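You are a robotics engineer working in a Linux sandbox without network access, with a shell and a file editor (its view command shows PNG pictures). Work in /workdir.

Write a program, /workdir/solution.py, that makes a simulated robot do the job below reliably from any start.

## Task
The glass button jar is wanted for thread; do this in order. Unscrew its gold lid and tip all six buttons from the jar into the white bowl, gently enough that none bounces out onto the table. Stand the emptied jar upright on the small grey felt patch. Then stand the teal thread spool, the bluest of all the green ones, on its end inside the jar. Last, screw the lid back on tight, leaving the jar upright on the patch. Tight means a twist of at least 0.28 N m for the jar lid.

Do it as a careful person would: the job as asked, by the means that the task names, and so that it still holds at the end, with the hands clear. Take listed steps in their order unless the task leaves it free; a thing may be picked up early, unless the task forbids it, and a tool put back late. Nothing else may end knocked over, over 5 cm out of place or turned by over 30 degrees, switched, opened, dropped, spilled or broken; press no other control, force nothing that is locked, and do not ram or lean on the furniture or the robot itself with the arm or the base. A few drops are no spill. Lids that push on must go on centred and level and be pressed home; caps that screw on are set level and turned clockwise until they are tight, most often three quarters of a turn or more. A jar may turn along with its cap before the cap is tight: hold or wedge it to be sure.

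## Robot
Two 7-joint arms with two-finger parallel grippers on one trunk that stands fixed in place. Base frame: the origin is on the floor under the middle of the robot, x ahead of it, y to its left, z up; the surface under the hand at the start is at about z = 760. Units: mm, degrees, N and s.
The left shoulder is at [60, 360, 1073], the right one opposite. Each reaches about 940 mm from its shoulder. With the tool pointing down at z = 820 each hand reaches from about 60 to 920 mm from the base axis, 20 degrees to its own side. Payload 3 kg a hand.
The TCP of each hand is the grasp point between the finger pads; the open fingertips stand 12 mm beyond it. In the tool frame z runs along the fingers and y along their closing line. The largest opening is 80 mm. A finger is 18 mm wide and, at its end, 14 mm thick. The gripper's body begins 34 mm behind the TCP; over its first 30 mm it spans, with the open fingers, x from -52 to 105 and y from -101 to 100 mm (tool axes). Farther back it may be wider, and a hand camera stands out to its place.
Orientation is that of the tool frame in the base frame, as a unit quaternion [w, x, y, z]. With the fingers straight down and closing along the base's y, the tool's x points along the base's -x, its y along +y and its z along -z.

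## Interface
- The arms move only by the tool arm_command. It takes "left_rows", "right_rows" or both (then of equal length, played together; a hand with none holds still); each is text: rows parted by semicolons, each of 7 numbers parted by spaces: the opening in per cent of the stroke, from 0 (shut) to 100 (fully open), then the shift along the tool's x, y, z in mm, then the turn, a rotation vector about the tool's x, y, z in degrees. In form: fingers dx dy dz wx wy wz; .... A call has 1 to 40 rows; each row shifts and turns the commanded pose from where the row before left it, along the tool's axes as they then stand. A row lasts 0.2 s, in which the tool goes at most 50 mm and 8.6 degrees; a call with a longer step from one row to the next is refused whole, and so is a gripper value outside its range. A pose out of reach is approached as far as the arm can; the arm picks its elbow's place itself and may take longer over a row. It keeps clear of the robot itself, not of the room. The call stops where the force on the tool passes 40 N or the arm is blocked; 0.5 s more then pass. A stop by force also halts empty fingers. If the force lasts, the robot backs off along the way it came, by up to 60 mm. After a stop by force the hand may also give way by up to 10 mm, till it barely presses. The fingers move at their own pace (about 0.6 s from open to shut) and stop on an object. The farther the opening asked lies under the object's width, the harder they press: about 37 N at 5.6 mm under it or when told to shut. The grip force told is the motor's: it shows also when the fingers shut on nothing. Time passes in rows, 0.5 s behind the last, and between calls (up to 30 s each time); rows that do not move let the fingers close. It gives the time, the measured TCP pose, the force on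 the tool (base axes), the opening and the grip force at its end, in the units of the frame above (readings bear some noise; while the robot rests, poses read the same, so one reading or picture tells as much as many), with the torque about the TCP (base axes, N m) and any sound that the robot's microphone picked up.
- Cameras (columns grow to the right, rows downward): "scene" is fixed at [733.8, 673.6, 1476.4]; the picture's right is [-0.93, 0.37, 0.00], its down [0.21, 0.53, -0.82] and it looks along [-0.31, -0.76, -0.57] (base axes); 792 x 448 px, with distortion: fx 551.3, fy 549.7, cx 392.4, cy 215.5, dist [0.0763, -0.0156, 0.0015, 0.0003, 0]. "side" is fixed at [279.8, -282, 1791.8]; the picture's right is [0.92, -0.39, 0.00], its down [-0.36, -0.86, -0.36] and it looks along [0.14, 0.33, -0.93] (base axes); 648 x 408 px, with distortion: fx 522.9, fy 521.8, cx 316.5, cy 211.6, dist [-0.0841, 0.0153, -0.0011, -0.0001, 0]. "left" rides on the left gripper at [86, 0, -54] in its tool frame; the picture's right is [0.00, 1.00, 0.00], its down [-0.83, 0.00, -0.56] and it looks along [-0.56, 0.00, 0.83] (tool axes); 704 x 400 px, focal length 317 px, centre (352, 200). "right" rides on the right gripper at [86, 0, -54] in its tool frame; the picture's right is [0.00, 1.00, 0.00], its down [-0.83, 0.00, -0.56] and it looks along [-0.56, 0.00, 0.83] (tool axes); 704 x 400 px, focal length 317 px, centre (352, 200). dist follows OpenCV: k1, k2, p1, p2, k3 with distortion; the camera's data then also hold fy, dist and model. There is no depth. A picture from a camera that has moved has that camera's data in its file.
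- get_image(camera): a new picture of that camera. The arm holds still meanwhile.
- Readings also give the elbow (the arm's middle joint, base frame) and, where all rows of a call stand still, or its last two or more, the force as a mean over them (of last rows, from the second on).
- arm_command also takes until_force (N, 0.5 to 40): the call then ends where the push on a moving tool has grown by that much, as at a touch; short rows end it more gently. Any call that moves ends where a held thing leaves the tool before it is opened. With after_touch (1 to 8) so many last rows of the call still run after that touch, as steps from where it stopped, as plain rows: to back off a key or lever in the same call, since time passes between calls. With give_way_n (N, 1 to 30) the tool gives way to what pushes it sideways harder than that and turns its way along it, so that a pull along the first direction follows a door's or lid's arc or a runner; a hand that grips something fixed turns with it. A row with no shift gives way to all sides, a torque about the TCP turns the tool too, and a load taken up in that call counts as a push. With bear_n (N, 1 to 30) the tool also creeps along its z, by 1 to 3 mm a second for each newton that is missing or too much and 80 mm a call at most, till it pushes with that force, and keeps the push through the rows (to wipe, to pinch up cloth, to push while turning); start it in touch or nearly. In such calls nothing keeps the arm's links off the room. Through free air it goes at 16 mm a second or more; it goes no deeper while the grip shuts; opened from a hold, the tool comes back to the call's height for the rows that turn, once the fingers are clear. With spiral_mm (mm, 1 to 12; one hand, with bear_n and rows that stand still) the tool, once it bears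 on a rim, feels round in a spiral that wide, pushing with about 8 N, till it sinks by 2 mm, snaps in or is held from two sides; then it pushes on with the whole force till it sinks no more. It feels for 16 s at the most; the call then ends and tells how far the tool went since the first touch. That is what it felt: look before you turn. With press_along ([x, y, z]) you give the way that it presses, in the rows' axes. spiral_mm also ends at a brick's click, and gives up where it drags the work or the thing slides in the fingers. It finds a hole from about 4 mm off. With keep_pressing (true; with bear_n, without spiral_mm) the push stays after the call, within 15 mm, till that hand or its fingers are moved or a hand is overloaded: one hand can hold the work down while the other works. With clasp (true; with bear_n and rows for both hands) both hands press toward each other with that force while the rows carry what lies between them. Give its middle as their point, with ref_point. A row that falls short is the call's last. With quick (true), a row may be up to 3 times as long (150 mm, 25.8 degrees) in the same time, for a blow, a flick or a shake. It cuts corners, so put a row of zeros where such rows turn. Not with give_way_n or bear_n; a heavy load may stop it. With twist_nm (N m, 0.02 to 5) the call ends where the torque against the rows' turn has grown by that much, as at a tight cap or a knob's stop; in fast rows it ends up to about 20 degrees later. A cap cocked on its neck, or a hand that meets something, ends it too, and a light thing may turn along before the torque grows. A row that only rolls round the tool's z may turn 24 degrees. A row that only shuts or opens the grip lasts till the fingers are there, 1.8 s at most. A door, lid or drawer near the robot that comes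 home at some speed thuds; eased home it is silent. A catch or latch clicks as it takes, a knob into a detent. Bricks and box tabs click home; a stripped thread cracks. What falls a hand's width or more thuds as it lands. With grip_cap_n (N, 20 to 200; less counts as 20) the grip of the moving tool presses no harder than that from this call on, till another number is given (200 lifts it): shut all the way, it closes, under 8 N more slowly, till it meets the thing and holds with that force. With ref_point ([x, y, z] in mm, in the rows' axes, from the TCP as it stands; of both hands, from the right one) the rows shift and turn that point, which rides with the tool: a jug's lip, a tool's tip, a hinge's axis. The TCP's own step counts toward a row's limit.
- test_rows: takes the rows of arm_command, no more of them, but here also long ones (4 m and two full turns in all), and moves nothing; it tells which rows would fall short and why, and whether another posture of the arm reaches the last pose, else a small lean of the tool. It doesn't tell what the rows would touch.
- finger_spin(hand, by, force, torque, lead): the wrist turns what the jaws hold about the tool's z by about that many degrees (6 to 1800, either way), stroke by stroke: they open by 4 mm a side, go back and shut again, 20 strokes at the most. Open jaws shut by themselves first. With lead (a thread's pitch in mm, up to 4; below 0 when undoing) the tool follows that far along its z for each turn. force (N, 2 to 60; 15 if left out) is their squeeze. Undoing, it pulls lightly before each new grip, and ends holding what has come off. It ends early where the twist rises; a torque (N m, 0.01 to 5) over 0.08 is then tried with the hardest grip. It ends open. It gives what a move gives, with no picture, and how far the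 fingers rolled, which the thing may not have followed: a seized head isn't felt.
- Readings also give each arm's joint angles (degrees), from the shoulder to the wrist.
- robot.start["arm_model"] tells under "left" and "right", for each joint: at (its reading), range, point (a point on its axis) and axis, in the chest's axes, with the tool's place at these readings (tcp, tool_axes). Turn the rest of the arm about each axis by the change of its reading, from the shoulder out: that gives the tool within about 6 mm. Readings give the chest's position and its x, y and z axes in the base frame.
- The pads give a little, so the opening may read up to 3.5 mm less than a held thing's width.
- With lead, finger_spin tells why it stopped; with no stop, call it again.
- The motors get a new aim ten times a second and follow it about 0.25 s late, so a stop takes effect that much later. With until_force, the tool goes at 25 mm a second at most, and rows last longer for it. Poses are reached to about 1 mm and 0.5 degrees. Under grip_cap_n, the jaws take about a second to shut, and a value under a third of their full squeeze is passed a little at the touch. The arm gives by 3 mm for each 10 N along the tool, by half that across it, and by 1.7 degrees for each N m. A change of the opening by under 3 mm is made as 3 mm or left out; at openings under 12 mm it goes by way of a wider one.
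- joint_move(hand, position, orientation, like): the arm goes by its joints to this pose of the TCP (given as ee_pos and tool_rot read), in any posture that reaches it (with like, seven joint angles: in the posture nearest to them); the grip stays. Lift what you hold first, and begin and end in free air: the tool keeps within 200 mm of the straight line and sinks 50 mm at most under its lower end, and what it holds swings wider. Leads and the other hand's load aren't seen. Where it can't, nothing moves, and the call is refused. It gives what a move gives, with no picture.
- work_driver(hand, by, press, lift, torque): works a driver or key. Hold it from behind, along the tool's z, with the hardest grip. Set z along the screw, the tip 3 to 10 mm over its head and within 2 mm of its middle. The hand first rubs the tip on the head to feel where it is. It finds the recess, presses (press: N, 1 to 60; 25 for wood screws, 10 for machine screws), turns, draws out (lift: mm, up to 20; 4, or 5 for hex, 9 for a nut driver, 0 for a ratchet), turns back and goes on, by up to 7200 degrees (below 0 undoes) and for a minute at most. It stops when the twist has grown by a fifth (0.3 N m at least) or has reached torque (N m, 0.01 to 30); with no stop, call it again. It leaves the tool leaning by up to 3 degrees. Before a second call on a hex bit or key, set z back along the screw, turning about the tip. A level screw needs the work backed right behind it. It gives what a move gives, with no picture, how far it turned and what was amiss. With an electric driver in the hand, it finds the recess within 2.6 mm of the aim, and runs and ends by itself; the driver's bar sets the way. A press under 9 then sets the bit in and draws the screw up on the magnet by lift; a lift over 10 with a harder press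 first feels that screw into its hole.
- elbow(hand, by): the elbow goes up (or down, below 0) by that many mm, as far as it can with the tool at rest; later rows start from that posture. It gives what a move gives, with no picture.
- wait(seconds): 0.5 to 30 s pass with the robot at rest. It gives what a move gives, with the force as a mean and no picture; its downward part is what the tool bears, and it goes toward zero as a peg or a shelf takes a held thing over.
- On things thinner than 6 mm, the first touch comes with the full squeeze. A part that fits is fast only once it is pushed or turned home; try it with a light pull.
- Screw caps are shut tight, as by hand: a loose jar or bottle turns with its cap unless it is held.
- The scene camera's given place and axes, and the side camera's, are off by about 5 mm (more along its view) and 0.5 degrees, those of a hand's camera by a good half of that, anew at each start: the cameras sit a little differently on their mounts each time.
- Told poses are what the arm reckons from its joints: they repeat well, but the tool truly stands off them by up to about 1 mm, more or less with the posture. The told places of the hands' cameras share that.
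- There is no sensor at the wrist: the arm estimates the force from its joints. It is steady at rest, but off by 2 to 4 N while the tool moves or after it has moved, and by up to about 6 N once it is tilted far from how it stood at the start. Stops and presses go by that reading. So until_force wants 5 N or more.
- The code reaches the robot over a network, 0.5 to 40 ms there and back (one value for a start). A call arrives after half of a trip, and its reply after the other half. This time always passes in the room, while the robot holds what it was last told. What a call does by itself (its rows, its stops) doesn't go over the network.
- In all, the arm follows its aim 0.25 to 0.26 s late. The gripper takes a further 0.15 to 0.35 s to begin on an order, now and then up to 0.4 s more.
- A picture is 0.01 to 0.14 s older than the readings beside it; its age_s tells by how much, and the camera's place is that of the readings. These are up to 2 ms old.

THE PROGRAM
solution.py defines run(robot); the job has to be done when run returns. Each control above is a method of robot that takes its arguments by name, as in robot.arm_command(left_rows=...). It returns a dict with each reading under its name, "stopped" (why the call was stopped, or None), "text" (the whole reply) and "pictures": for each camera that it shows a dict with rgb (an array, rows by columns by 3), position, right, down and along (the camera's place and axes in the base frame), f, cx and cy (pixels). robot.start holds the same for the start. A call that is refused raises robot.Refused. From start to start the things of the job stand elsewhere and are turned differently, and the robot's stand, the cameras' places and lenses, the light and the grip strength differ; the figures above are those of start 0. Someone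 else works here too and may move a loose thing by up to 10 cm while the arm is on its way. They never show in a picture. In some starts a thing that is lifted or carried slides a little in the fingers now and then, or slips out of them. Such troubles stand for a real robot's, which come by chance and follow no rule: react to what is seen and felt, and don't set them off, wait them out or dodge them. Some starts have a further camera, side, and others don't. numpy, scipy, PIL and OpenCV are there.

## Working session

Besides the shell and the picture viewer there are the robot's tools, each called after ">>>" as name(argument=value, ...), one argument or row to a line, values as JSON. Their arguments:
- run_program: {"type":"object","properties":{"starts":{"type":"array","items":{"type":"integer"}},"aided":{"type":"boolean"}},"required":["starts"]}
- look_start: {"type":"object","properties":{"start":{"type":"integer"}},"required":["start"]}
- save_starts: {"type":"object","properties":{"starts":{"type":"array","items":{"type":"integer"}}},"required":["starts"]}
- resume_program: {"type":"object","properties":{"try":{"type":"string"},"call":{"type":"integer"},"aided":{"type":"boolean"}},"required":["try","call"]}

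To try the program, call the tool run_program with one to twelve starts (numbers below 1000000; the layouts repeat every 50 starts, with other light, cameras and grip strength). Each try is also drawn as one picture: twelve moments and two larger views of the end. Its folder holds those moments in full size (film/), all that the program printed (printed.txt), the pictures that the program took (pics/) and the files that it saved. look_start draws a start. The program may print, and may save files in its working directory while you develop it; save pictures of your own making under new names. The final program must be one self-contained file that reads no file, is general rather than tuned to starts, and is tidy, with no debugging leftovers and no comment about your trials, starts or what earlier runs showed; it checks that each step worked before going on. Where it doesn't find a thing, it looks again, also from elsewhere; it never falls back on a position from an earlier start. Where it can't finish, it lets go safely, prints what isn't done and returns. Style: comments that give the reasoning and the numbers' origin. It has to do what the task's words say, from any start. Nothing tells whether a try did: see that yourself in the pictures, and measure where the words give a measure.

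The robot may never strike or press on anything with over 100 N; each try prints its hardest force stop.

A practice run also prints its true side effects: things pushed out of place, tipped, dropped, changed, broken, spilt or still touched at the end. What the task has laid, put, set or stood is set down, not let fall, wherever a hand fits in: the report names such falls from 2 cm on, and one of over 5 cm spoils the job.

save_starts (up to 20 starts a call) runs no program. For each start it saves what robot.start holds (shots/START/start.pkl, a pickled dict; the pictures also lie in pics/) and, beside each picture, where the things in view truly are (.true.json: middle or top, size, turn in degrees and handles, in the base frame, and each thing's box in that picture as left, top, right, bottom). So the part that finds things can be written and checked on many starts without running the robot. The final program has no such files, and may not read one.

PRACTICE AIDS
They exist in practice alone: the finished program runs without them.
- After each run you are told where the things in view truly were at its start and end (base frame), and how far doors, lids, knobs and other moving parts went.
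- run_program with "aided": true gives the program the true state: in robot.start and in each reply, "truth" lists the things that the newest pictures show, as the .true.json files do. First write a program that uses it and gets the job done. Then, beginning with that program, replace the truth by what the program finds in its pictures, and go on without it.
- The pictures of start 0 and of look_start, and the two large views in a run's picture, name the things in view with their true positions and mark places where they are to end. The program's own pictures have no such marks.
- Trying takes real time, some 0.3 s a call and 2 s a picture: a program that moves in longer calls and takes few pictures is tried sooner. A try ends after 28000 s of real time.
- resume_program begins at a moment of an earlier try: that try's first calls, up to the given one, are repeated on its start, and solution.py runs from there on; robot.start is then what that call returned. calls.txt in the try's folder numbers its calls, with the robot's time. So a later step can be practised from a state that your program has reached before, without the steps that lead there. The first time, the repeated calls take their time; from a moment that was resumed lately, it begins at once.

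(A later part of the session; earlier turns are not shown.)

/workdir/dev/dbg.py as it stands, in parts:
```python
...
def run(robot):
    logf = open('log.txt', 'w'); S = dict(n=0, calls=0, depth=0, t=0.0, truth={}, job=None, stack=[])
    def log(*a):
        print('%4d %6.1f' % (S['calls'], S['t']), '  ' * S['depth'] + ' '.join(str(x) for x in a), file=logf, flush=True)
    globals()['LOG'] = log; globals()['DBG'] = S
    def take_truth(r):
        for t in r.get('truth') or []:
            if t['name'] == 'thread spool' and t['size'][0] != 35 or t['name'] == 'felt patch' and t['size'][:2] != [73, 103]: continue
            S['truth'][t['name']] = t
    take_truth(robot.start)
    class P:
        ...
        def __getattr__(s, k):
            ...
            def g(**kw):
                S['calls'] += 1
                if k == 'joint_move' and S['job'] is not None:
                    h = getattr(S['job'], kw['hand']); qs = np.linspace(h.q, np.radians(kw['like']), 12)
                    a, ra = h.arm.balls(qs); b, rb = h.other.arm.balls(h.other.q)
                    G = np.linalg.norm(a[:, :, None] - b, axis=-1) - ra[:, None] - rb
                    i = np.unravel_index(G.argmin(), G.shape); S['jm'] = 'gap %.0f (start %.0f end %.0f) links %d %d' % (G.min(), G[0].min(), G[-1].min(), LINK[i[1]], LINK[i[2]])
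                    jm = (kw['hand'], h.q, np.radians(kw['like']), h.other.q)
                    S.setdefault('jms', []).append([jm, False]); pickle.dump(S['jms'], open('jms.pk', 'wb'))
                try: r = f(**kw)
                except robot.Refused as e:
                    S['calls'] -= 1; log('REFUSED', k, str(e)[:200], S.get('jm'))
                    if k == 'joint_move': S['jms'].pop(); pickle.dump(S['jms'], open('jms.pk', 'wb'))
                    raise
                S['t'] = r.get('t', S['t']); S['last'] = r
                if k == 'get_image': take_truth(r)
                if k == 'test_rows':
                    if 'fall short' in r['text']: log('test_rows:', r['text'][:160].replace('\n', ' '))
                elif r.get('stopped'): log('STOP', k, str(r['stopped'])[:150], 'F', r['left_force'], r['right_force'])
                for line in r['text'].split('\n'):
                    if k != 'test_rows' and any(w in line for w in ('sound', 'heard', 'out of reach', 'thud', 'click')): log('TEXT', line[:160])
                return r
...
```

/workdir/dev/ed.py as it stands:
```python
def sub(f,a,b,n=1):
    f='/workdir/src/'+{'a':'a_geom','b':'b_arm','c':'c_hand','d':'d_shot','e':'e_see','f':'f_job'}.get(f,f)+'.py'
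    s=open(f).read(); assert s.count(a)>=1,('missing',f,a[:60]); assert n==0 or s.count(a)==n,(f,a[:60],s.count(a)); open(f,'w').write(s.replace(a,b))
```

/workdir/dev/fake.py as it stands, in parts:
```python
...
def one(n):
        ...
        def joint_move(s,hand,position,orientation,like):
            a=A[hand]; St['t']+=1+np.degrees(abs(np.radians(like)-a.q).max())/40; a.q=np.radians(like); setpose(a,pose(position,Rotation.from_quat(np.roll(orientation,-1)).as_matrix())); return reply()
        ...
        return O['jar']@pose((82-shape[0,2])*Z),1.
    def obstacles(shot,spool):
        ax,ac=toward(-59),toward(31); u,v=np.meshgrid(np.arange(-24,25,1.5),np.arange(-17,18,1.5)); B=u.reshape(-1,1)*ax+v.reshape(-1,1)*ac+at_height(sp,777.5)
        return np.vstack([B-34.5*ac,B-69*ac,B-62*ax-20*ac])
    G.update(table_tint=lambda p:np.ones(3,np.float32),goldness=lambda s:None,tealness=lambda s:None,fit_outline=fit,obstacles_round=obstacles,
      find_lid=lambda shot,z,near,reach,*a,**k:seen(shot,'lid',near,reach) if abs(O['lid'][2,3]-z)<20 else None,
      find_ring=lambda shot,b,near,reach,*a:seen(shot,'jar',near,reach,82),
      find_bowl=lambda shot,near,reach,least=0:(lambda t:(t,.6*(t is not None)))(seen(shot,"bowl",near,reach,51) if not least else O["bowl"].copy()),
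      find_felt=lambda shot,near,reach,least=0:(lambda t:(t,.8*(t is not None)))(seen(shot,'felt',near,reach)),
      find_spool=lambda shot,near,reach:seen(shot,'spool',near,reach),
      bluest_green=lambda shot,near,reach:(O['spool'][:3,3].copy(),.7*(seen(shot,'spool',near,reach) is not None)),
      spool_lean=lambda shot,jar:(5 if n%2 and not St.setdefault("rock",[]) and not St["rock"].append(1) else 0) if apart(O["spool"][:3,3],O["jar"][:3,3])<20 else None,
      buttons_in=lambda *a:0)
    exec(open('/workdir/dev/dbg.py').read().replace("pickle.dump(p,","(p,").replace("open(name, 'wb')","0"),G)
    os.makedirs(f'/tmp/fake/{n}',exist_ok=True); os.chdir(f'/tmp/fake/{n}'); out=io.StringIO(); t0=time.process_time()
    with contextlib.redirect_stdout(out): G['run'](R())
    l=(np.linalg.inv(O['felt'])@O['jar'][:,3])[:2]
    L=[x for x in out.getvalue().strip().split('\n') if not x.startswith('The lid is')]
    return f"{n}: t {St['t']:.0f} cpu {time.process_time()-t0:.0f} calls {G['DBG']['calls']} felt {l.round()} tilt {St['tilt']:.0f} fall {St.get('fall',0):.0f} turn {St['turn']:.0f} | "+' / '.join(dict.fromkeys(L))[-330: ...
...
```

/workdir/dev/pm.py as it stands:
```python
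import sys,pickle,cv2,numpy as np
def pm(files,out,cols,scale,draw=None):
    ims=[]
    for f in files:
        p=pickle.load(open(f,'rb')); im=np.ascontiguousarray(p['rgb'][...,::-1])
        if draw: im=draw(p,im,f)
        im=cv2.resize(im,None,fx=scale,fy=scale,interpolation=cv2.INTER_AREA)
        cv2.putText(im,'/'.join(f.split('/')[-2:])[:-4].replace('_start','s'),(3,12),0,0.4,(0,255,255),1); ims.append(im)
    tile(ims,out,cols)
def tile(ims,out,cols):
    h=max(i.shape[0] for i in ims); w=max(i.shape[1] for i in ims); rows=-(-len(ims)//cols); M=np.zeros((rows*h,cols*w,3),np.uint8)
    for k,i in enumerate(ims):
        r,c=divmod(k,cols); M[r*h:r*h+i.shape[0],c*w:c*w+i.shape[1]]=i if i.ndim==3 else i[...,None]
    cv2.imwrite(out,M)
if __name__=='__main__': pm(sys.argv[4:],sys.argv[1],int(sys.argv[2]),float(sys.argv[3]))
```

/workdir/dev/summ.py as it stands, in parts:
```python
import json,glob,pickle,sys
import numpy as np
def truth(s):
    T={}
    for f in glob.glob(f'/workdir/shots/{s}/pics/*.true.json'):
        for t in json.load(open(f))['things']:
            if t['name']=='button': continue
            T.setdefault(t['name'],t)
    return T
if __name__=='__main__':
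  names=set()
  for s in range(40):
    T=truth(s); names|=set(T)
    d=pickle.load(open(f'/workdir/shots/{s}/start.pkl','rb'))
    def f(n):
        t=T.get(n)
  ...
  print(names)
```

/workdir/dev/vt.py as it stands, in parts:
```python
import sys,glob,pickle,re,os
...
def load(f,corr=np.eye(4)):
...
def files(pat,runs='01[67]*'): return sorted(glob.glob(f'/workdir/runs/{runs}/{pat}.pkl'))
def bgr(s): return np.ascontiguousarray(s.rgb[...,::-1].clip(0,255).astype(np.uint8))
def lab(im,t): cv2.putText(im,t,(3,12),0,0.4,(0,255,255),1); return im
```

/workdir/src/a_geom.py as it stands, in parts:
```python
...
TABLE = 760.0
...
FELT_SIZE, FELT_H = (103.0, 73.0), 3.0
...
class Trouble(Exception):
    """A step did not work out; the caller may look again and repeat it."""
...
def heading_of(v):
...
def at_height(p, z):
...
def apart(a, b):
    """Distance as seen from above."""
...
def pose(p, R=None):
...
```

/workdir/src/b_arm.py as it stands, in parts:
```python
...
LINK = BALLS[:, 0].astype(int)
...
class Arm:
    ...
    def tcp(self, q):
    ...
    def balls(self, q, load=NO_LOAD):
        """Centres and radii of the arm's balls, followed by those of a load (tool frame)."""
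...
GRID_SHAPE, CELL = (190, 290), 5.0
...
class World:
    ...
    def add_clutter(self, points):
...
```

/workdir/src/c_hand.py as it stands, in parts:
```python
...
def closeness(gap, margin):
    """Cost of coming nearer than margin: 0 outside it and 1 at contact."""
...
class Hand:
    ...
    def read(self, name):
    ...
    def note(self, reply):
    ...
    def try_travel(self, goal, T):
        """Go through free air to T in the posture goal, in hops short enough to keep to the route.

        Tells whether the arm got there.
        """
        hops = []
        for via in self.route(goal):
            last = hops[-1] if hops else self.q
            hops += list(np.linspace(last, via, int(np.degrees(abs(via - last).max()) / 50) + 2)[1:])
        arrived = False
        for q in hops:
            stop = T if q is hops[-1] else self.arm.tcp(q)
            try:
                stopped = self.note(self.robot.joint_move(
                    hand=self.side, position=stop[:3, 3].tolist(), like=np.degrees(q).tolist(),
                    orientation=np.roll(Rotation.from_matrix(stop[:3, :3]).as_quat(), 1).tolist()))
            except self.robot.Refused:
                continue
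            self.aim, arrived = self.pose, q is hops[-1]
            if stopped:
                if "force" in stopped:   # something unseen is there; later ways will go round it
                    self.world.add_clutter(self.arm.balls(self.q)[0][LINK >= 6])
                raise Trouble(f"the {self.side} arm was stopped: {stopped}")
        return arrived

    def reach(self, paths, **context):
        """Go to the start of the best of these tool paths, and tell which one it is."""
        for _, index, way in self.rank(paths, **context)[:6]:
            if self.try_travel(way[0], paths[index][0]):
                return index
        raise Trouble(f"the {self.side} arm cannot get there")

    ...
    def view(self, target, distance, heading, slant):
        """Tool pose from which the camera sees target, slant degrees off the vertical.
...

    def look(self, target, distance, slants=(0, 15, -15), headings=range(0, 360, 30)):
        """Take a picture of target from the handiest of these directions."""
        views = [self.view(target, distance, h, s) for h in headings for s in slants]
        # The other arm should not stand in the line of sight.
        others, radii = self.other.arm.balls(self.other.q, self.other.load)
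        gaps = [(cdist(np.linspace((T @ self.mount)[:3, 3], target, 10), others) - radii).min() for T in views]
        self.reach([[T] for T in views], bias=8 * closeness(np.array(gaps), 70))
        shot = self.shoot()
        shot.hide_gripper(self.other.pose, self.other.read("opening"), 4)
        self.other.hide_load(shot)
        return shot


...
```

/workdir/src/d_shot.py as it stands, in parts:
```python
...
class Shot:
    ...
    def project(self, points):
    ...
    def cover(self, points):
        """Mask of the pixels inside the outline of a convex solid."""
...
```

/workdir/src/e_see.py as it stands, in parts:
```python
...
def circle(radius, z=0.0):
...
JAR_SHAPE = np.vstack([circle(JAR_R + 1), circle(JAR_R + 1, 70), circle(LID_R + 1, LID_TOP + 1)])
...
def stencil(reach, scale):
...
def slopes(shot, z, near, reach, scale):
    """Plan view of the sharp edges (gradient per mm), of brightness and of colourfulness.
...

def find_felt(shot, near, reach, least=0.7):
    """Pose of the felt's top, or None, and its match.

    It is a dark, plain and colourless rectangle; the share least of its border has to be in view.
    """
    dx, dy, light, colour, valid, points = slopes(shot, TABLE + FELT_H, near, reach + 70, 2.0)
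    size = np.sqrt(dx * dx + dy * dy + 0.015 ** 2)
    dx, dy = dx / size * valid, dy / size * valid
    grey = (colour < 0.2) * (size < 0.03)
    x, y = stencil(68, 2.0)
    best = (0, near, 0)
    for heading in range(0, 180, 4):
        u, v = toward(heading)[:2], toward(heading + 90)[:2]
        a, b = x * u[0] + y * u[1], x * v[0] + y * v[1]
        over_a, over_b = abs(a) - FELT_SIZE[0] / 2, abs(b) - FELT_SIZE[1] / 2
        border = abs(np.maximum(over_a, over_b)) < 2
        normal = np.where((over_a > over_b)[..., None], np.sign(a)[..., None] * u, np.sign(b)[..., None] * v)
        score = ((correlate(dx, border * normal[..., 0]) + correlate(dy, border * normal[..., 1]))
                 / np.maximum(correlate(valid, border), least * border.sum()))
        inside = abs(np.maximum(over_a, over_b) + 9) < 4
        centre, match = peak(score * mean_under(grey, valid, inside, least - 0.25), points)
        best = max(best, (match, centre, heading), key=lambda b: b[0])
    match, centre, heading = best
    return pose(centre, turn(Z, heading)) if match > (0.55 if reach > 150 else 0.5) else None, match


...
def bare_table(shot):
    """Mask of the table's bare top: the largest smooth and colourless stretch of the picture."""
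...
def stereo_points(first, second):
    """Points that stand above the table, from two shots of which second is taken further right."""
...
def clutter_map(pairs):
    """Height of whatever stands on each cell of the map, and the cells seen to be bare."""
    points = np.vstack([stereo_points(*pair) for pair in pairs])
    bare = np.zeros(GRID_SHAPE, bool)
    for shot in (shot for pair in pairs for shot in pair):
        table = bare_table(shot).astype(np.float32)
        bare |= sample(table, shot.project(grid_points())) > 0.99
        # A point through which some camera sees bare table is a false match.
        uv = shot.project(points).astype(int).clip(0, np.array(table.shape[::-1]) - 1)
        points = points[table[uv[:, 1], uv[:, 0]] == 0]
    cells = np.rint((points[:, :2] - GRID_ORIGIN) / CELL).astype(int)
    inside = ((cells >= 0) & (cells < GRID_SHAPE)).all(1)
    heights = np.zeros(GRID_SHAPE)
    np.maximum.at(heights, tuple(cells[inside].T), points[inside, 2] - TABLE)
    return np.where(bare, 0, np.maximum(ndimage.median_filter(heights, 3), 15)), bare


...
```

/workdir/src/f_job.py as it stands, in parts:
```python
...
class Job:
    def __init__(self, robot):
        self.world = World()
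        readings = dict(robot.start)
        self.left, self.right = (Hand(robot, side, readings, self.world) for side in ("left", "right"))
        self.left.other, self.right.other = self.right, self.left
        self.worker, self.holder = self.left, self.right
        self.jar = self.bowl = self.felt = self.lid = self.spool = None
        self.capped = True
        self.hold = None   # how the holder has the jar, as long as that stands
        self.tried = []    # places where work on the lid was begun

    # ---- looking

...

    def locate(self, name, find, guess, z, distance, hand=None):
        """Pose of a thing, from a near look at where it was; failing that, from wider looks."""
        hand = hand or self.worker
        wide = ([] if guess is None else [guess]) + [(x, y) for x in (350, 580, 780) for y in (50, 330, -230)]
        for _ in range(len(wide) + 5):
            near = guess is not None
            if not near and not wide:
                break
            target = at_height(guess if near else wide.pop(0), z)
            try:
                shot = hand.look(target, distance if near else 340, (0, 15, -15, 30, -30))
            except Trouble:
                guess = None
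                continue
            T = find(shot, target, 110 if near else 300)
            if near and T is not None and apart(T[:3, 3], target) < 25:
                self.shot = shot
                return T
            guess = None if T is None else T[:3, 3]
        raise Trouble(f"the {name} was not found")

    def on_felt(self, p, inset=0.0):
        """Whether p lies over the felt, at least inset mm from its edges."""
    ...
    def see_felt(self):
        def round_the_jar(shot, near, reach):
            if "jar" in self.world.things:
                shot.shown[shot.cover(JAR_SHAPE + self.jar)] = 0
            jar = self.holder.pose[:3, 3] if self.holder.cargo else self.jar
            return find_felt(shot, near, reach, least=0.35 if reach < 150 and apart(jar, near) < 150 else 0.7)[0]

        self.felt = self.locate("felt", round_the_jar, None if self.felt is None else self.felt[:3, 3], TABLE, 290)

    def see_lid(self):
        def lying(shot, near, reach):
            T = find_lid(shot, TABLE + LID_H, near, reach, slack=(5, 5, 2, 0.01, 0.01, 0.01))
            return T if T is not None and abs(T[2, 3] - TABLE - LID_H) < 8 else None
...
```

View /tmp/a.png

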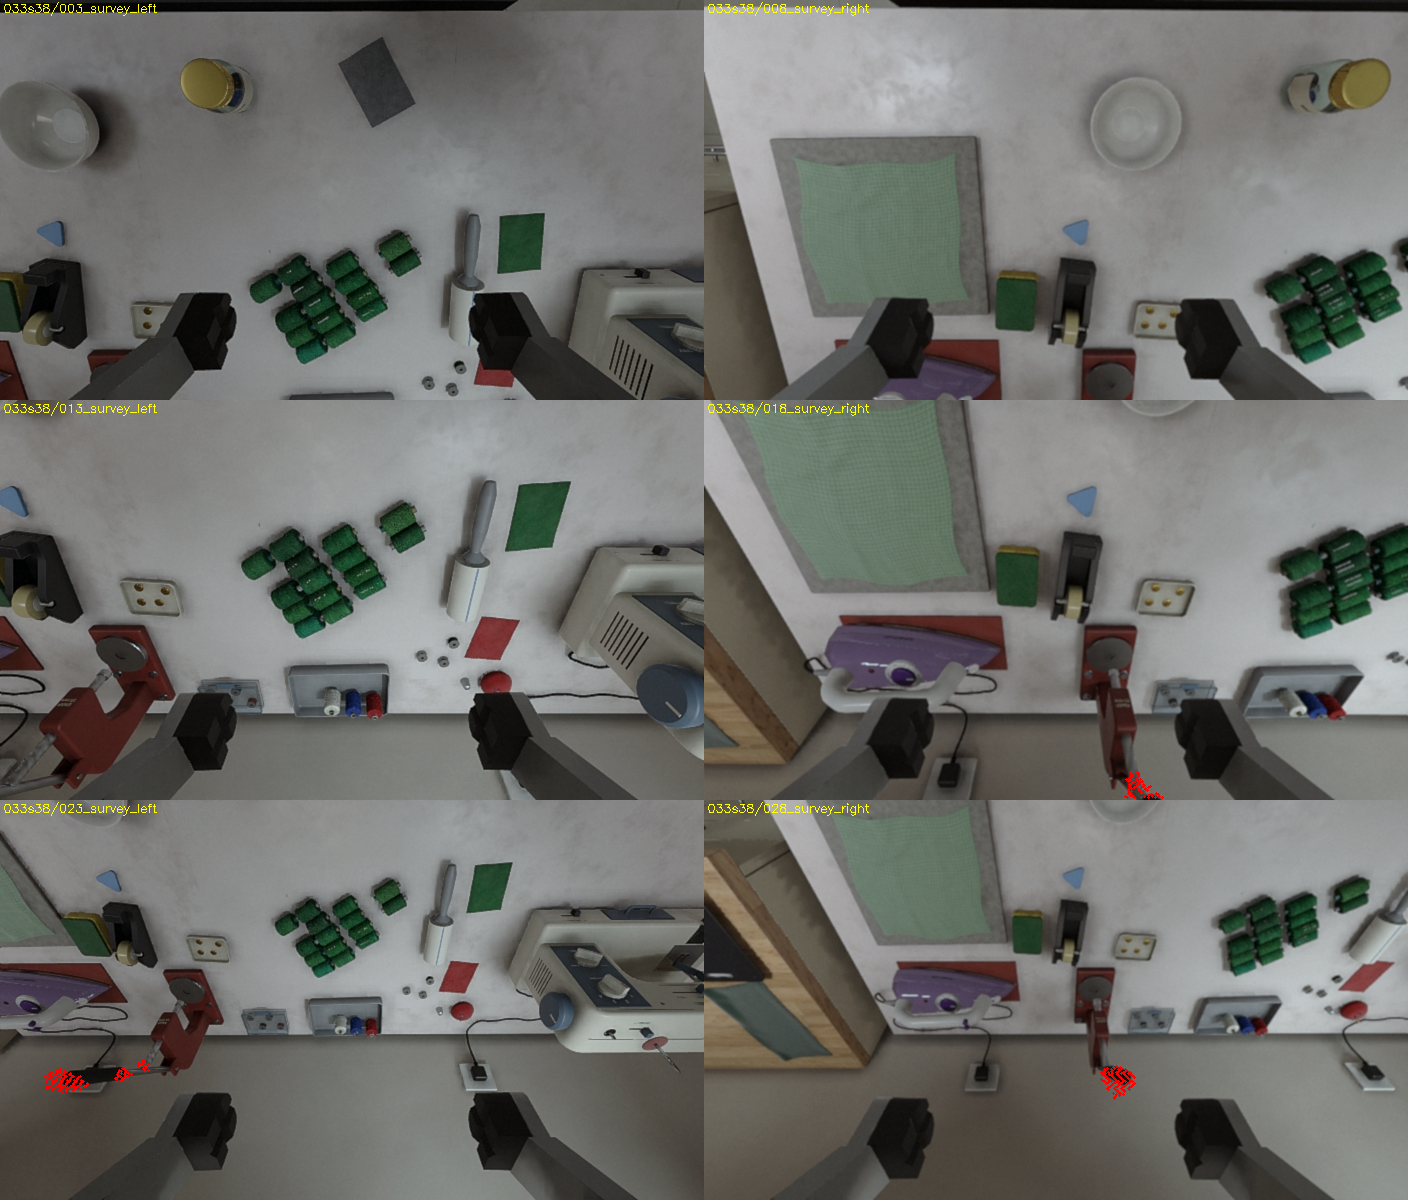

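```bash
cd /workdir; cat > /tmp/t1.py <<'P'
exec(open('/workdir/dev/vt.py').read())
ims=[]
for run in ('033_start38','033_start31','033_start0'):
    F=files('*survey*',run); S=[load(f) for f in F]; pairs=list(zip(S[::2],S[1::2]))
    points=np.vstack([stereo_points(*p) for p in pairs]); P0=points
    for shot in S:
        table=bare_table(shot); uv=shot.project(points).astype(int).clip(0,np.array(table.shape[::-1])-1); points=points[table[uv[:,1],uv[:,0]]==0]
    for P in (P0,points):
        im=np.full((500,700,3),255,np.uint8); hi=P[P[:,2]>TABLE+150]
        c,n=np.unique(np.rint(hi/10).astype(int),axis=0,return_counts=True)
        for p,k in sorted(zip(c.tolist(),n),key=lambda t:t[0][2]):
            p=np.array(p)*10
            col=cv2.applyColorMap(np.uint8([[min(255,(p[2]-TABLE)*0.6)]]),cv2.COLORMAP_JET)[0,0].tolist()
            cv2.circle(im,(int(350-p[1]/2),int(550-p[0]/2)),3 if k>15 else 1,col,-1)
        ims.append(lab(im,run))
tile(ims,'/tmp/a.png',2)
P
python3 /tmp/t1.py
```

```text
(no output)
```

View /tmp/a.png

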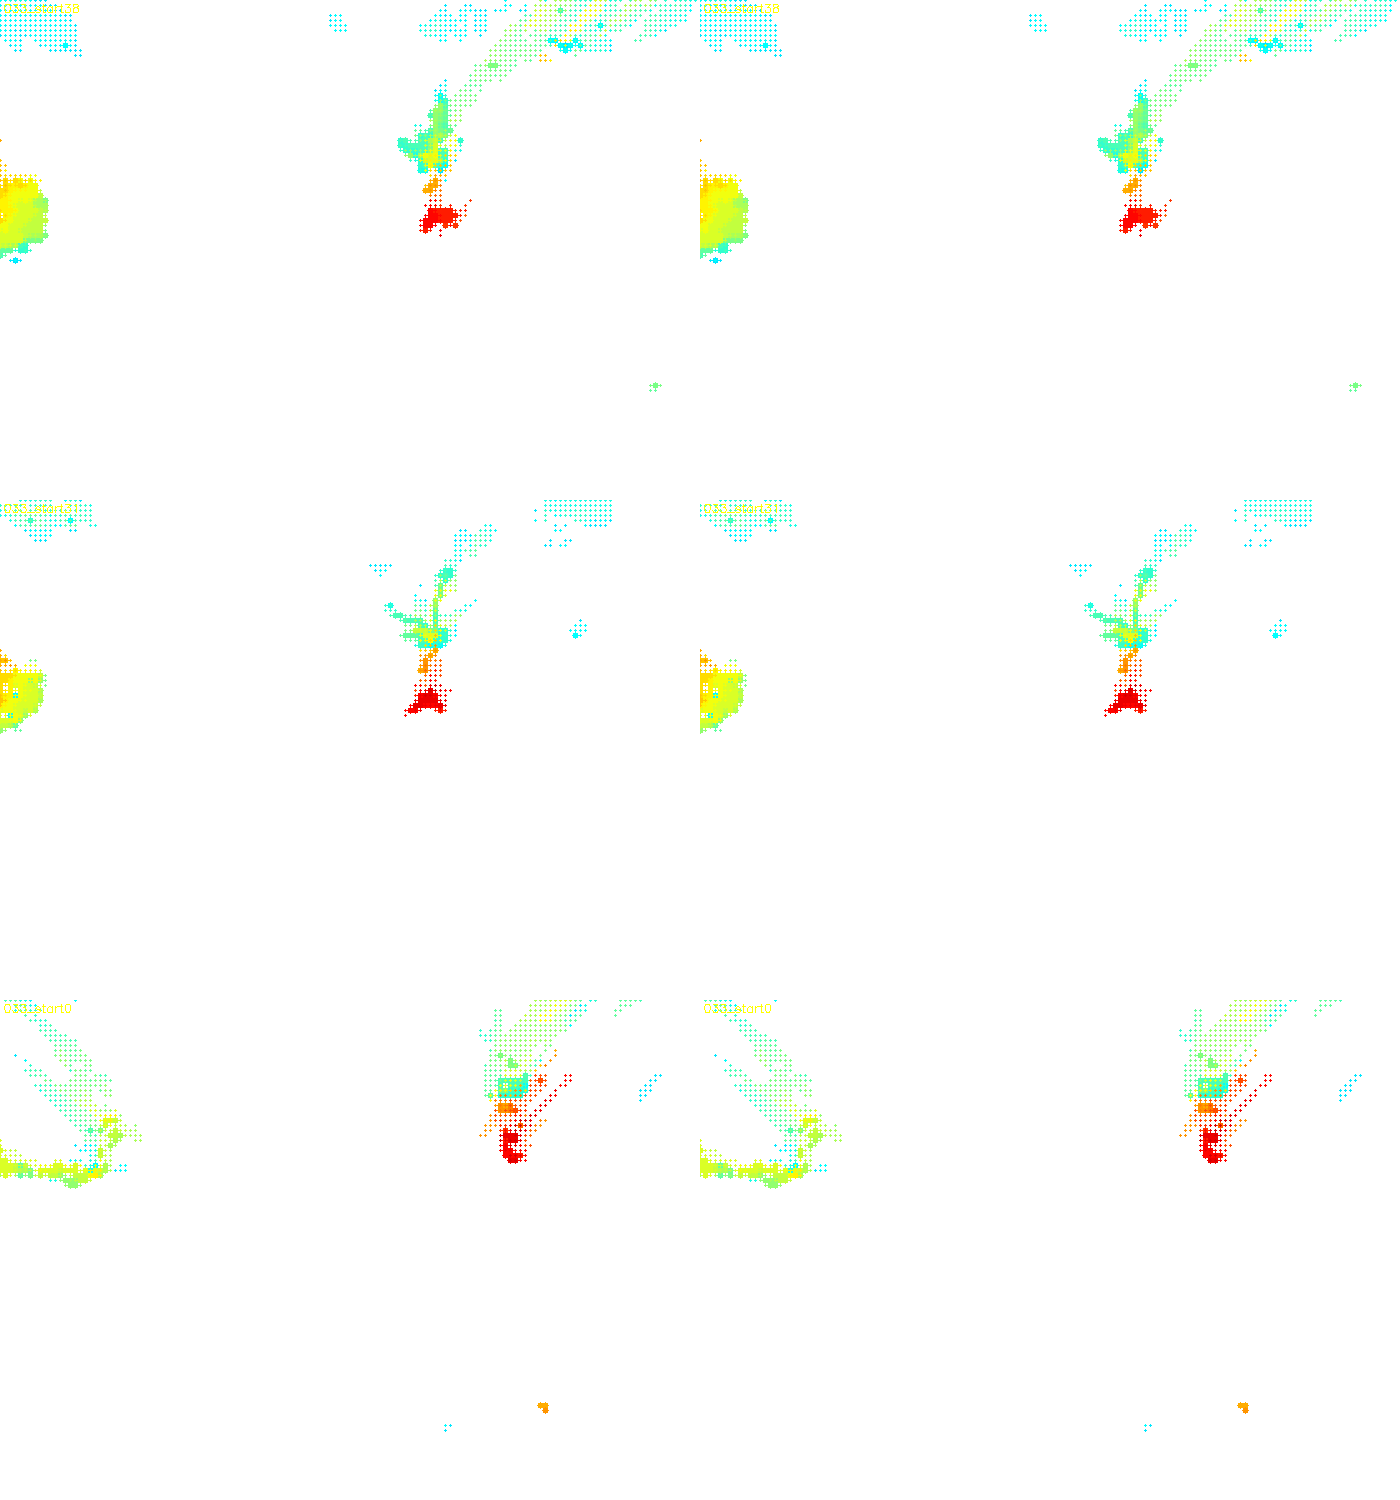

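```bash
cd /workdir; python3 - <<'P'
exec(open('dev/ed.py').read())
sub('e','''    return np.where(bare, 0, np.maximum(ndimage.median_filter(heights, 3), 15)), bare
''','''    heights = ndimage.median_filter(heights, 3)
    # Bare table also shows under what juts out from a tall thing, such as a lever. The ends of such
    # thin parts are seen poorly, so all that is tall is grown by 20 mm.
    tall = heights > 200
    tall &= ndimage.binary_propagation(tall & ~bare, mask=ndimage.binary_dilation(tall, iterations=6))
    grown = ndimage.maximum_filter((heights + 20) * tall, footprint=np.hypot(*stencil(20, CELL)) <= 20)
    return np.maximum(np.maximum(heights, 15) * ~bare, grown), bare
''')
P
cat > /tmp/t1.py <<'P'
exec(open('/workdir/dev/vt.py').read())
ims=[]
for run in ('033_start38','033_start31','033_start0'):
    F=files('*survey*',run); S=[load(f) for f in F]; pairs=list(zip(S[::2],S[1::2]))
    h,bare=clutter_map(pairs); im=cv2.applyColorMap((h*0.6).clip(0,255).astype(np.uint8),cv2.COLORMAP_JET); im[h==0]=255
    ims.append(lab(cv2.resize(im[::-1,::-1].copy(),None,fx=2,fy=2,interpolation=0),run))
for n in (155,157,159,162):
    s=load(files(f'{n}_see_felt*','033_start38')[0]); ims.append(lab(cv2.resize(bgr(s),(580,330)),s.name))
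tile(ims,'/tmp/a.png',2)
P
python3 /tmp/t1.py
```

```text
(no output)
```

View /tmp/a.png

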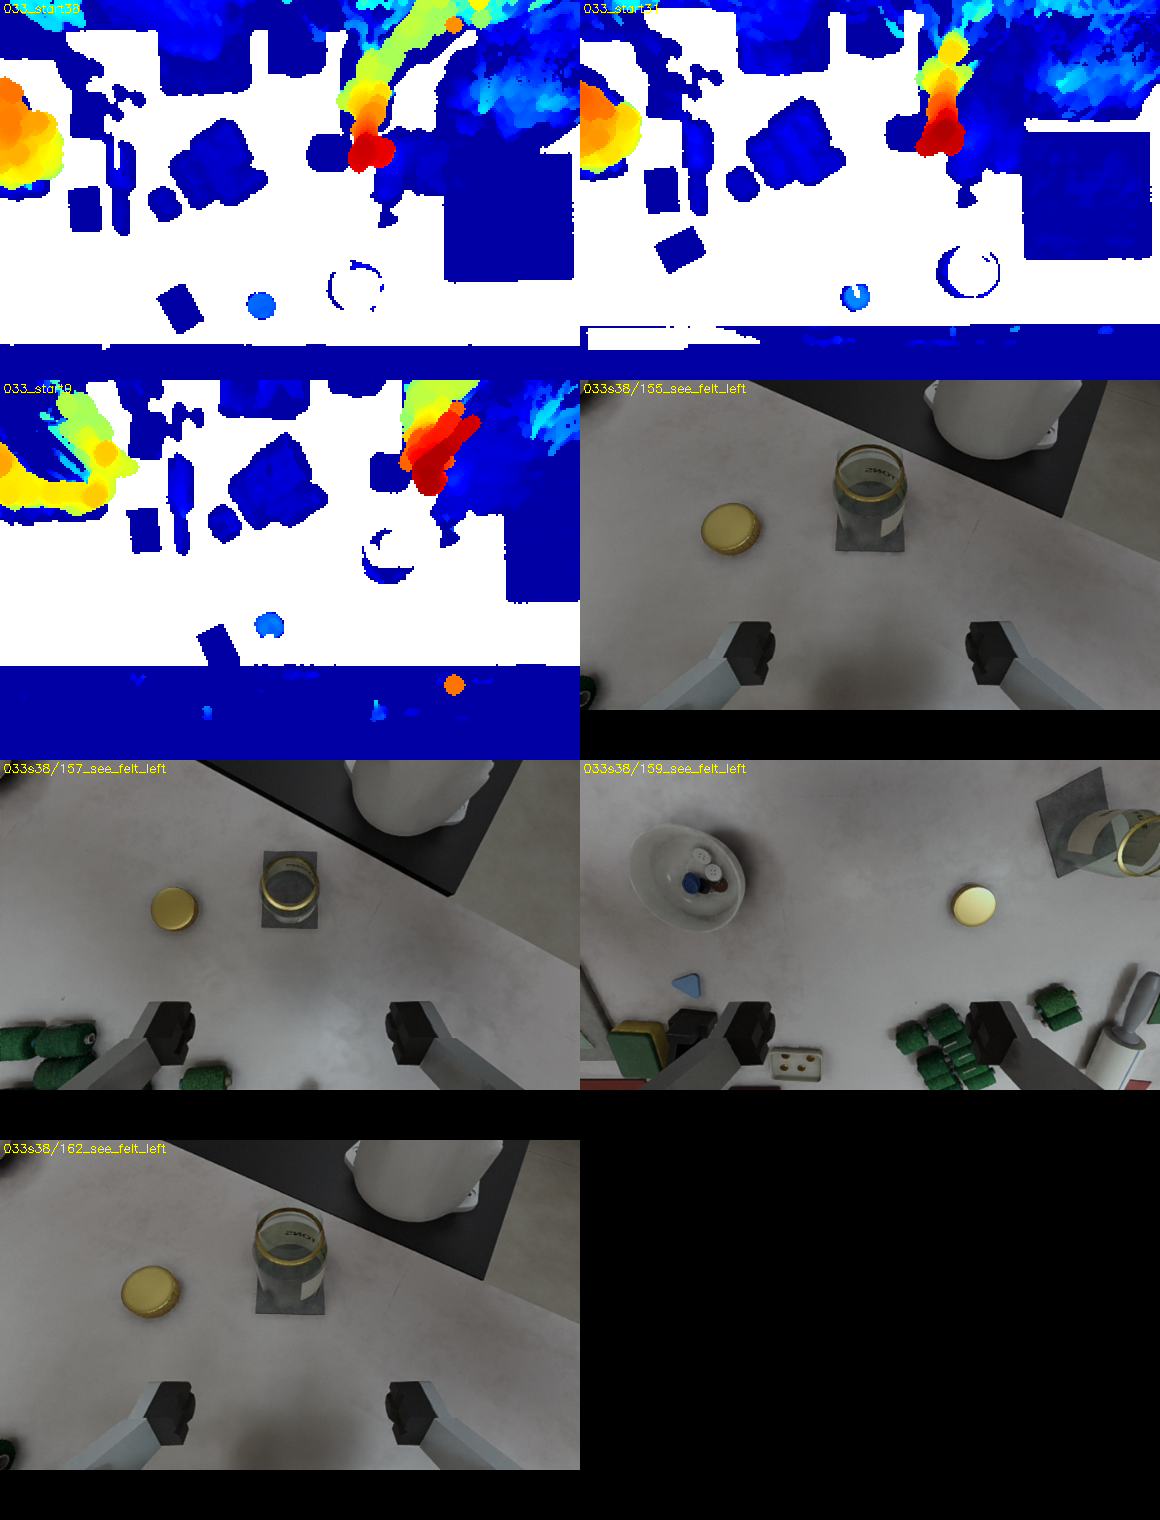

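```bash
cd /workdir; ./lg 033_start31 130 330 'fit_outline\|shot\|find_\|bluest\|see_jar_in_hand\|fingers' | grep -v "^ *[0-9]* [0-9.]* see_\(jar\|felt\|spool\|lid\) *$" | cut -c1-135 | grep -v "spool\|STOP" | head -90
```

```text
 130 198.4 TEXT heard: thud, thud, thud
 133 207.2 <tip -> True 
 133 207.2 check_empty 
 133 207.2 jar_to_felt 
 135 209.2 <see_felt [423.6 488.1 763.] err [-0.4 -0.9] 
 136 211.3 felt_places 
 136 211.3 holds [423.6 488.1 763.] ((40,-40),(10,-50),(-10,-50))
 136 211.3 <holds -> () 
 136 211.3 holds [417.5 500.7 763.] ((40,-40),(10,-50),(-10,-50))
 136 211.3 <holds -> () 
 136 211.3 holds [429.8 475.5 763.] ((40,-40),(10,-50),(-10,-50))
 136 211.3 <holds -> ([5]) 
 136 211.3 <felt_places -> ([429.8 475.5 763.]) 
 136 211.3 carry_jar right ([429.8 475.5 763.])
 140 222.1 set_down right T[427.9 467.9 815.1] z[9 98 -16]
 142 225.9 right.feel T[427.9 467.9 800.1] z[9 98 -16] -> True T[427.5 468. 816.1] z[9 98 -16] 
 143 227.0 <carry_jar -> True 
 143 227.0 release_jar 
 152 239.6 <see_felt [419.6 490.1 763.] err [2.6 0.1] 
 154 241.3 <see_jar [433.5 474.2 763.] err [0.5 0.2] 
 156 242.2 jar_to_felt 
 158 243.7 <see_felt [419.6 490.1 763.] err [2.6 0.1] 
 160 245.4 <see_jar [433.6 474.2 763.] err [0.6 0.2] 
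 162 246.4 <see_jar [433.7 474.1 763.] err [0.7 0.1] 
 176 260.8 left.feel T[745.5 191. 802.4] z[-9 15 -98] -> True T[746.5 191.3 808.4] z[-8 15 -99] 
 184 269.8 descend left T[778.4 200. 783.4] z[-13 22 -97] 6
 185 272.2 left.feel T[778.4 200. 783.4] z[-13 22 -97] -> False T[779.2 200. 782.9] z[-13 22 -97] 
 188 275.5 put_aside left [8]
 190 279.8 set_down left T[493.8 269.9 781.7] z[0 24 -97]
 192 283.7 left.feel T[493.8 269.9 766.7] z[0 24 -97] -> True T[494.7 269.3 783.2] z[0 25 -97] 
 200 291.0 descend left T[497.6 246.3 786.1] z[-1 59 -81] 6
 201 293.3 left.feel T[497.6 246.3 786.1] z[-1 59 -81] -> False T[498.5 246.3 786.1] z[-2 59 -81] 
 209 303.8 line_up
 221 313.3 descend left T[446.4 478.4 875.4] z[-86 -33 -38] 4
 222 316.2 left.feel T[446.4 478.4 875.4] z[-86 -33 -38] -> False T[446.2 478.5 875.1] z[-87 -32 -38] 
 232 330.7 <see_jar [433.3 474.1 763.] err [0.3 0.1] 
 234 332.4 close_jar 
 236 333.8 <see_jar [433.9 474.1 763.] err [0.9 0.1] 
 238 334.7 <see_jar [433.8 473.9 763.] err [0.8 -0.1] 
 240 336.0 plan_hold ((40,-40),(10,-50),(-10,-50))
 242 337.3 <see_jar [433.8 473.9 763.] err [0.8 -0.1] 
 242 337.3 holds [433.8 473.9 763.] ((40,-40),(10,-50),(-10,-50))
 242 337.3 <holds -> ([5]) 
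 242 337.3 <plan_hold -> ([5]) 
 242 337.3 pick_lid 
 244 338.9 <see_lid [384.7 264.5 775.] err [-0.3 0.5] 
 251 348.6 descend left T[386.1 265. 775.8] z[-37 21 -91] 3
 252 350.5 left.feel T[386.1 265. 775.8] z[-37 21 -91] -> False T[386.3 265.5 776.6] z[-36 21 -91] 
 252 350.5 take left lid T[385.4 265.4 775.]  54
 254 353.7 lid_hand_over [5]
 257 356.9 hold_jar ([5])
 268 367.8 descend right T[434.4 467.5 816.] z[0 99 -14]
 269 370.4 right.feel T[434.4 467.5 816.] z[0 99 -14] -> False T[434.1 467. 816.6] z[0 99 -14] 
 270 371.4 take right jar T[434.4 473.5 763.]  64
 271 373.1 lid_hand_over [5]
 273 373.9 seat_lid 
 282 381.9 left.feel T[432.7 474.3 863.8] z[26 -33 -91] -> True T[432.9 474.6 869.] z[26 -33 -91] 
 282 381.9 <seat_lid -> [435.6 474.2 867.1] 
 283 383.1 screw_down [435.6 474.2 867.1]
 284 383.8 grip_lid [435.6 474.2 867.1]
 284 383.8 take left lid T[435.6 474.2 867.1]  54
 285 385.4 <grip_lid -> [434.5 473.3 867.1] 
 289 395.9 grip_lid [434.5 473.3 866.3]
 289 395.9 take left lid T[434.5 473.3 866.3]  54
 290 397.6 <grip_lid -> [434.4 473.2 866.3] 
 294 407.5 grip_lid [434.4 473.2 865.4]
 294 407.5 take left lid T[434.4 473.2 865.4]  54
 295 409.1 <grip_lid -> [434.1 472.9 865.4] 
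 299 419.1 grip_lid [434.1 472.9 864.5]
 299 419.1 take left lid T[434.1 472.9 864.5]  54
 300 420.7 <grip_lid -> [434.3 473.1 864.5] 
 302 423.3 <screw_down -> 0.53 
 305 425.8 release_jar 
 308 429.5 let_go 
 308 429.5 free_worker 
 308 429.5 free_holder 
 316 444.7 jar_to_felt 
 318 446.5 <see_felt [425.6 488.1 763.] err [2.6 0.1] 
 320 447.9 <see_jar [443.9 471.7 763.] err [0.9 0.7] 
 320 447.9 let_go 
 320 447.9 free_worker 
 320 447.9 free_holder 
```

```bash
cd /workdir; python3 - <<'P'
exec(open('dev/ed.py').read())
s=open('dev/dbg.py').read()
s=s.replace("""                S['t'] = r.get('t', S['t']); S['last'] = r
""","""                S['t'] = r.get('t', S['t']); S['last'] = r
                if 'left_ee_pos' in r and k != 'test_rows': print(S['calls'], k[:5], *[f"{h[0].upper()} {r[h + '_ee_pos']} o{r[h + '_opening']} F{r[h + '_force']} M{r[h + '_moment']} q{[round(x) for x in r[h + '_joint angles']]}".replace(', ', ',') for h in ('left', 'right')], file=posef, flush=True)
""").replace("logf = open('log.txt', 'w');","logf = open('log.txt', 'w'); posef = open('poses.txt', 'w');")
open('dev/dbg.py','w').write(s)

sub('c','''        arrived = False
        for q in hops:
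            stop = T if q is hops[-1] else self.arm.tcp(q)
            try:
                stopped = self.note(self.robot.joint_move(
                    hand=self.side, position=stop[:3, 3].tolist(), like=np.degrees(q).tolist(),
                    orientation=np.roll(Rotation.from_matrix(stop[:3, :3]).as_quat(), 1).tolist()))
            except self.robot.Refused:
                continue
            self.aim, arrived = self.pose, q is hops[-1]
            if stopped:
                if "force" in stopped:   # something unseen is there; later ways will go round it
                    self.world.add_clutter(self.arm.balls(self.q)[0][LINK >= 6])
                raise Trouble(f"the {self.side} arm was stopped: {stopped}")
        return arrived
''','''        arrived = False
        for q in hops:
            before = self.q, self.pose
            try:
                stopped = self.hop(q, T if q is hops[-1] else self.arm.tcp(q))
            except self.robot.Refused:
                continue
            arrived = q is hops[-1]
            if stopped:
                if "force" in stopped:   # something unseen is there: back off, and go round it from now on
                    self.world.add_clutter(self.arm.balls(self.q)[0][LINK >= 6])
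                    self.hop(*before)
                raise Trouble(f"the {self.side} arm was stopped: {stopped}")
        return arrived

    def hop(self, q, T):
        stopped = self.note(self.robot.joint_move(
            hand=self.side, position=T[:3, 3].tolist(), like=np.degrees(q).tolist(),
            orientation=np.roll(Rotation.from_matrix(T[:3, :3]).as_quat(), 1).tolist()))
        self.aim = self.pose
        return stopped
''')
sub('c','''    def look(self, target, distance, slants=(0, 15, -15), headings=range(0, 360, 30)):
        """Take a picture of target from the handiest of these directions."""
        views = [self.view(target, distance, h, s) for h in headings for s in slants]
        # The other arm should not stand in the line of sight.
        others, radii = self.other.arm.balls(self.other.q, self.other.load)
        gaps = [(cdist(np.linspace((T @ self.mount)[:3, 3], target, 10), others) - radii).min() for T in views]
        self.reach([[T] for T in views], bias=8 * closeness(np.array(gaps), 70))
''','''    def look(self, target, distance, slants=(0, 15, -15), headings=range(0, 360, 30), avoid=()):
        """Take a picture of target from the handiest of these directions.

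        The other arm should not stand in the line of sight, nor the camera at a place in avoid.
        """
        views = [self.view(target, distance, h, s) for h in headings for s in slants]
        places = np.array([(T @ self.mount)[:3, 3] for T in views])
        others, radii = self.other.arm.balls(self.other.q, self.other.load)
        gaps = np.array([(cdist(np.linspace(p, target, 10), others) - radii).min() for p in places])
        repeats = sum(closeness(np.linalg.norm(places - p, axis=1), distance / 2) for p in avoid)
        self.reach([[T] for T in views], bias=8 * closeness(gaps, 70) + 8 * repeats)
''')
sub('f','''    def locate(self, name, find, guess, z, distance, hand=None):
        """Pose of a thing, from a near look at where it was; failing that, from wider looks."""
        hand = hand or self.worker
        wide = ([] if guess is None else [guess]) + [(x, y) for x in (350, 580, 780) for y in (50, 330, -230)]
        for _ in range(len(wide) + 5):
            near = guess is not None
            if not near and not wide:
                break
            target = at_height(guess if near else wide.pop(0), z)
            try:
                shot = hand.look(target, distance if near else 340, (0, 15, -15, 30, -30))
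            except Trouble:
                guess = None
                continue
            T = find(shot, target, 110 if near else 300)
            if near and T is not None and apart(T[:3, 3], target) < 25:
                self.shot = shot
                return T
            guess = None if T is None else T[:3, 3]
        raise Trouble(f"the {name} was not found")
''','''    def locate(self, name, find, guess, z, distance, hand=None, **directions):
        """Pose of a thing, from a near look at where it was; failing that, from other and wider looks."""
        hand = hand or self.worker
        looks = [] if guess is None else [(guess, True), (guess, True), (guess, False)]
        looks += [((x, y), False) for x in (350, 580, 780) for y in (50, 330, -230)]
        failed = self.blind.setdefault(name, [])
        for _ in range(len(looks) + 5):
            if not looks:
                break
            place, near = looks.pop(0)
            target = at_height(place, z)
            try:
                shot = hand.look(target, distance if near else 340, avoid=failed, **directions if near else {})
            except Trouble:
                continue
            T = find(shot, target, 110 if near else 300)
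            if T is None:
                failed.append(shot.place)
            elif near and apart(T[:3, 3], target) < 25:
                failed.clear()
                self.shot = shot
                return T
            else:
                looks.insert(0, (T[:3, 3], True))
        raise Trouble(f"the {name} was not found")
''')
sub('c','slants=(0, 15, -15), headings=range(0, 360, 30), avoid','slants=(0, 15, -15, 30, -30), headings=range(0, 360, 30), avoid')
sub('f','''        self.tried = []    # places where work on the lid was begun
''','''        self.tried = []    # places where work on the lid was begun
        self.blind = {}    # for each thing, camera places from which it was last looked for in vain
''')
sub('f','''        def round_the_jar(shot, near, reach):
            if "jar" in self.world.things:
                shot.shown[shot.cover(JAR_SHAPE + self.jar)] = 0
            jar = self.holder.pose[:3, 3] if self.holder.cargo else self.jar
            return find_felt(shot, near, reach, least=0.35 if reach < 150 and apart(jar, near) < 150 else 0.7)[0]

        self.felt = self.locate("felt", round_the_jar, None if self.felt is None else self.felt[:3, 3], TABLE, 290)
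''','''        def round_the_jar(shot, near, reach):
            if "jar" in self.world.things:
                shot.shown[shot.cover(JAR_SHAPE + self.jar)] = 0
            return find_felt(shot, near, reach, self.holder.pose[:3, 3] if self.holder.cargo else self.jar)[0]

        guess, directions = None if self.felt is None else self.felt[:3, 3], {}
        if self.on_felt(self.jar, -20):   # with the jar on it, most of it shows from beside a long edge
            along = heading_of(self.felt[:3, 0])
            directions = dict(headings=[along + a for a in (60, 90, 120, 240, 270, 300)], slants=(25, -25, 12, -12))
        self.felt = self.locate("felt", round_the_jar, guess, TABLE, 290, **directions)
''')
sub('e','''def find_felt(shot, near, reach, least=0.7):
    """Pose of the felt's top, or None, and its match.

    It is a dark, plain and colourless rectangle; the share least of its border has to be in view.
    """
    dx, dy, light, colour, valid, points = slopes(shot, TABLE + FELT_H, near, reach + 70, 2.0)
''','''def find_felt(shot, near, reach, jar=None):
    """Pose of the felt's top, or None, and its match.

    It is a dark, plain and colourless rectangle. Most of its border has to be in view, unless the
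    jar is close enough to hide it.
    """
    dx, dy, light, colour, valid, points = slopes(shot, TABLE + FELT_H, near, reach + 70, 2.0)
    least = 0.7 if jar is None else np.interp(apart(points, jar), (40, 130, 180), (0.3, 0.4, 0.7))
''')
P
grep -n "find_felt" dev/fake.py; sed -i 's/find_felt=lambda shot,near,reach,least=0:/find_felt=lambda shot,near,reach,jar=0:/' dev/fake.py
cat > /tmp/t1.py <<'P'
exec(open('/workdir/dev/vt.py').read())
for f in files('*see_felt*','03[13]_start*')[:60]:
    s=load(f); 
    if 'felt patch' not in s.T or 'button jar' not in s.T: continue
    jar=s.T['button jar']['c']-49*Z; c=s.T['felt patch']['c']
    if apart(jar,c)>60: continue
    s.shown[s.cover(JAR_SHAPE+jar)]=0
    T,m=find_felt(s,c,110,jar); print(s.name,round(float(m),2),None if T is None else ((T[:3,3]-c)[:2].round(1), (heading_of(T[:3,0])-s.T['felt patch']['yaw'])%180-90), (s.place-c).round())
P
python3 /tmp/t1.py | head -40
```

```text
100:      find_felt=lambda shot,near,reach,least=0:(lambda t:(t,.8*(t is not None)))(seen(shot,'felt',near,reach)),
031s0/137_see_felt_left 0.69 (array([0., 2.]), np.float64(3.0)) [ 63. -34. 282.]
031s0/143_see_felt_left 0.68 (array([0., 4.]), np.float64(-1.0)) [ 62. -34. 282.]
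031s0/299_see_felt_left 0.76 (array([0., 0.]), np.float64(-1.0)) [147.   3. 251.]
031s0/301_see_felt_left 0.74 (array([0., 2.]), np.float64(-1.0)) [171.   3. 294.]
031s0/303_see_felt_left 0.69 (array([-20.,   6.]), np.float64(-89.0)) [ 146. -150.  294.]
031s0/305_see_felt_left 0.78 (array([ 4., 20.]), np.float64(-89.0)) [  41. -150.  251.]
031s0/310_see_felt_left 0.43 None [-112. -280.  253.]
031s0/313_see_felt_left 0.73 (array([0., 2.]), np.float64(3.0)) [121. 212. 296.]
031s0/317_see_felt_left 0.47 None [  50. -390.  330.]
031s0/319_see_felt_left 0.73 (array([-2.,  0.]), np.float64(-1.0)) [ 203. -155.  341.]
031s0/321_see_felt_left 0.69 (array([-80., 128.]), np.float64(63.0)) [248. 202. 330.]
031s0/324_see_felt_left 0.0 None [  53. -346.  294.]
031s0/326_see_felt_left 0.0 None [ 231. -153.  295.]
031s0/328_see_felt_left 0.0 None [254.  41. 294.]
031s0/331_see_felt_left 0.0 None [ 406. -263.  296.]
031s0/339_see_felt_left 0.71 (array([0., 2.]), np.float64(-1.0)) [ 61. -37. 281.]
031s0/341_see_felt_left 0.64 (array([0., 2.]), np.float64(-1.0)) [ -5.   1. 341.]
031s0/343_see_felt_left 0.8 (array([-20.,  10.]), np.float64(-89.0)) [ -29. -151.  341.]
031s0/345_see_felt_left 0.02 None [-158. -301.  281.]
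031s0/347_see_felt_left 0.74 (array([0., 2.]), np.float64(-1.0)) [ 56. -18. 296.]
031s0/349_see_felt_left 0.0 None [ -28. -341.  329.]
031s0/351_see_felt_left 0.28 None [158. -74. 329.]
031s0/353_see_felt_left 0.7 (array([0., 2.]), np.float64(-1.0)) [202. 127. 342.]
031s0/355_see_felt_left 0.0 None [ 116. -282.  294.]
031s0/357_see_felt_left 0.0 None [255. -64. 295.]
031s0/359_see_felt_left 0.0 None [231. 129. 295.]
031s0/362_see_felt_left 0.0 None [ 406. -262.  296.]
031s0/367_see_felt_left 0.69 (array([-2.,  2.]), np.float64(-1.0)) [ 61. -36. 282.]
031s0/369_see_felt_left 0.66 (array([0., 2.]), np.float64(-1.0)) [ -4.   1. 341.]
031s0/371_see_felt_left 0.8 (array([-20.,   8.]), np.float64(-89.0)) [ -28. -152.  341.]
031s0/373_see_felt_left 0.0 None [-132. -307.  281.]
031s0/375_see_felt_left 0.73 (array([0., 2.]), np.float64(-1.0)) [ 57. -19. 296.]
031s0/377_see_felt_left 0.0 None [ -27. -341.  330.]
031s0/379_see_felt_left 0.29 None [157. -72. 329.]
031s0/381_see_felt_left 0.69 (array([2., 2.]), np.float64(3.0)) [202. 130. 341.]
031s0/383_see_felt_left 0.0 None [ 116. -283.  294.]
031s0/385_see_felt_left 0.0 None [255. -65. 295.]
031s0/387_see_felt_left 0.0 None [232. 126. 294.]
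031s0/390_see_felt_left 0.0 None [ 406. -262.  297.]
031s0/395_see_felt_left 0.63 (array([0., 2.]), np.float64(-1.0)) [ 61. -37. 281.]
```

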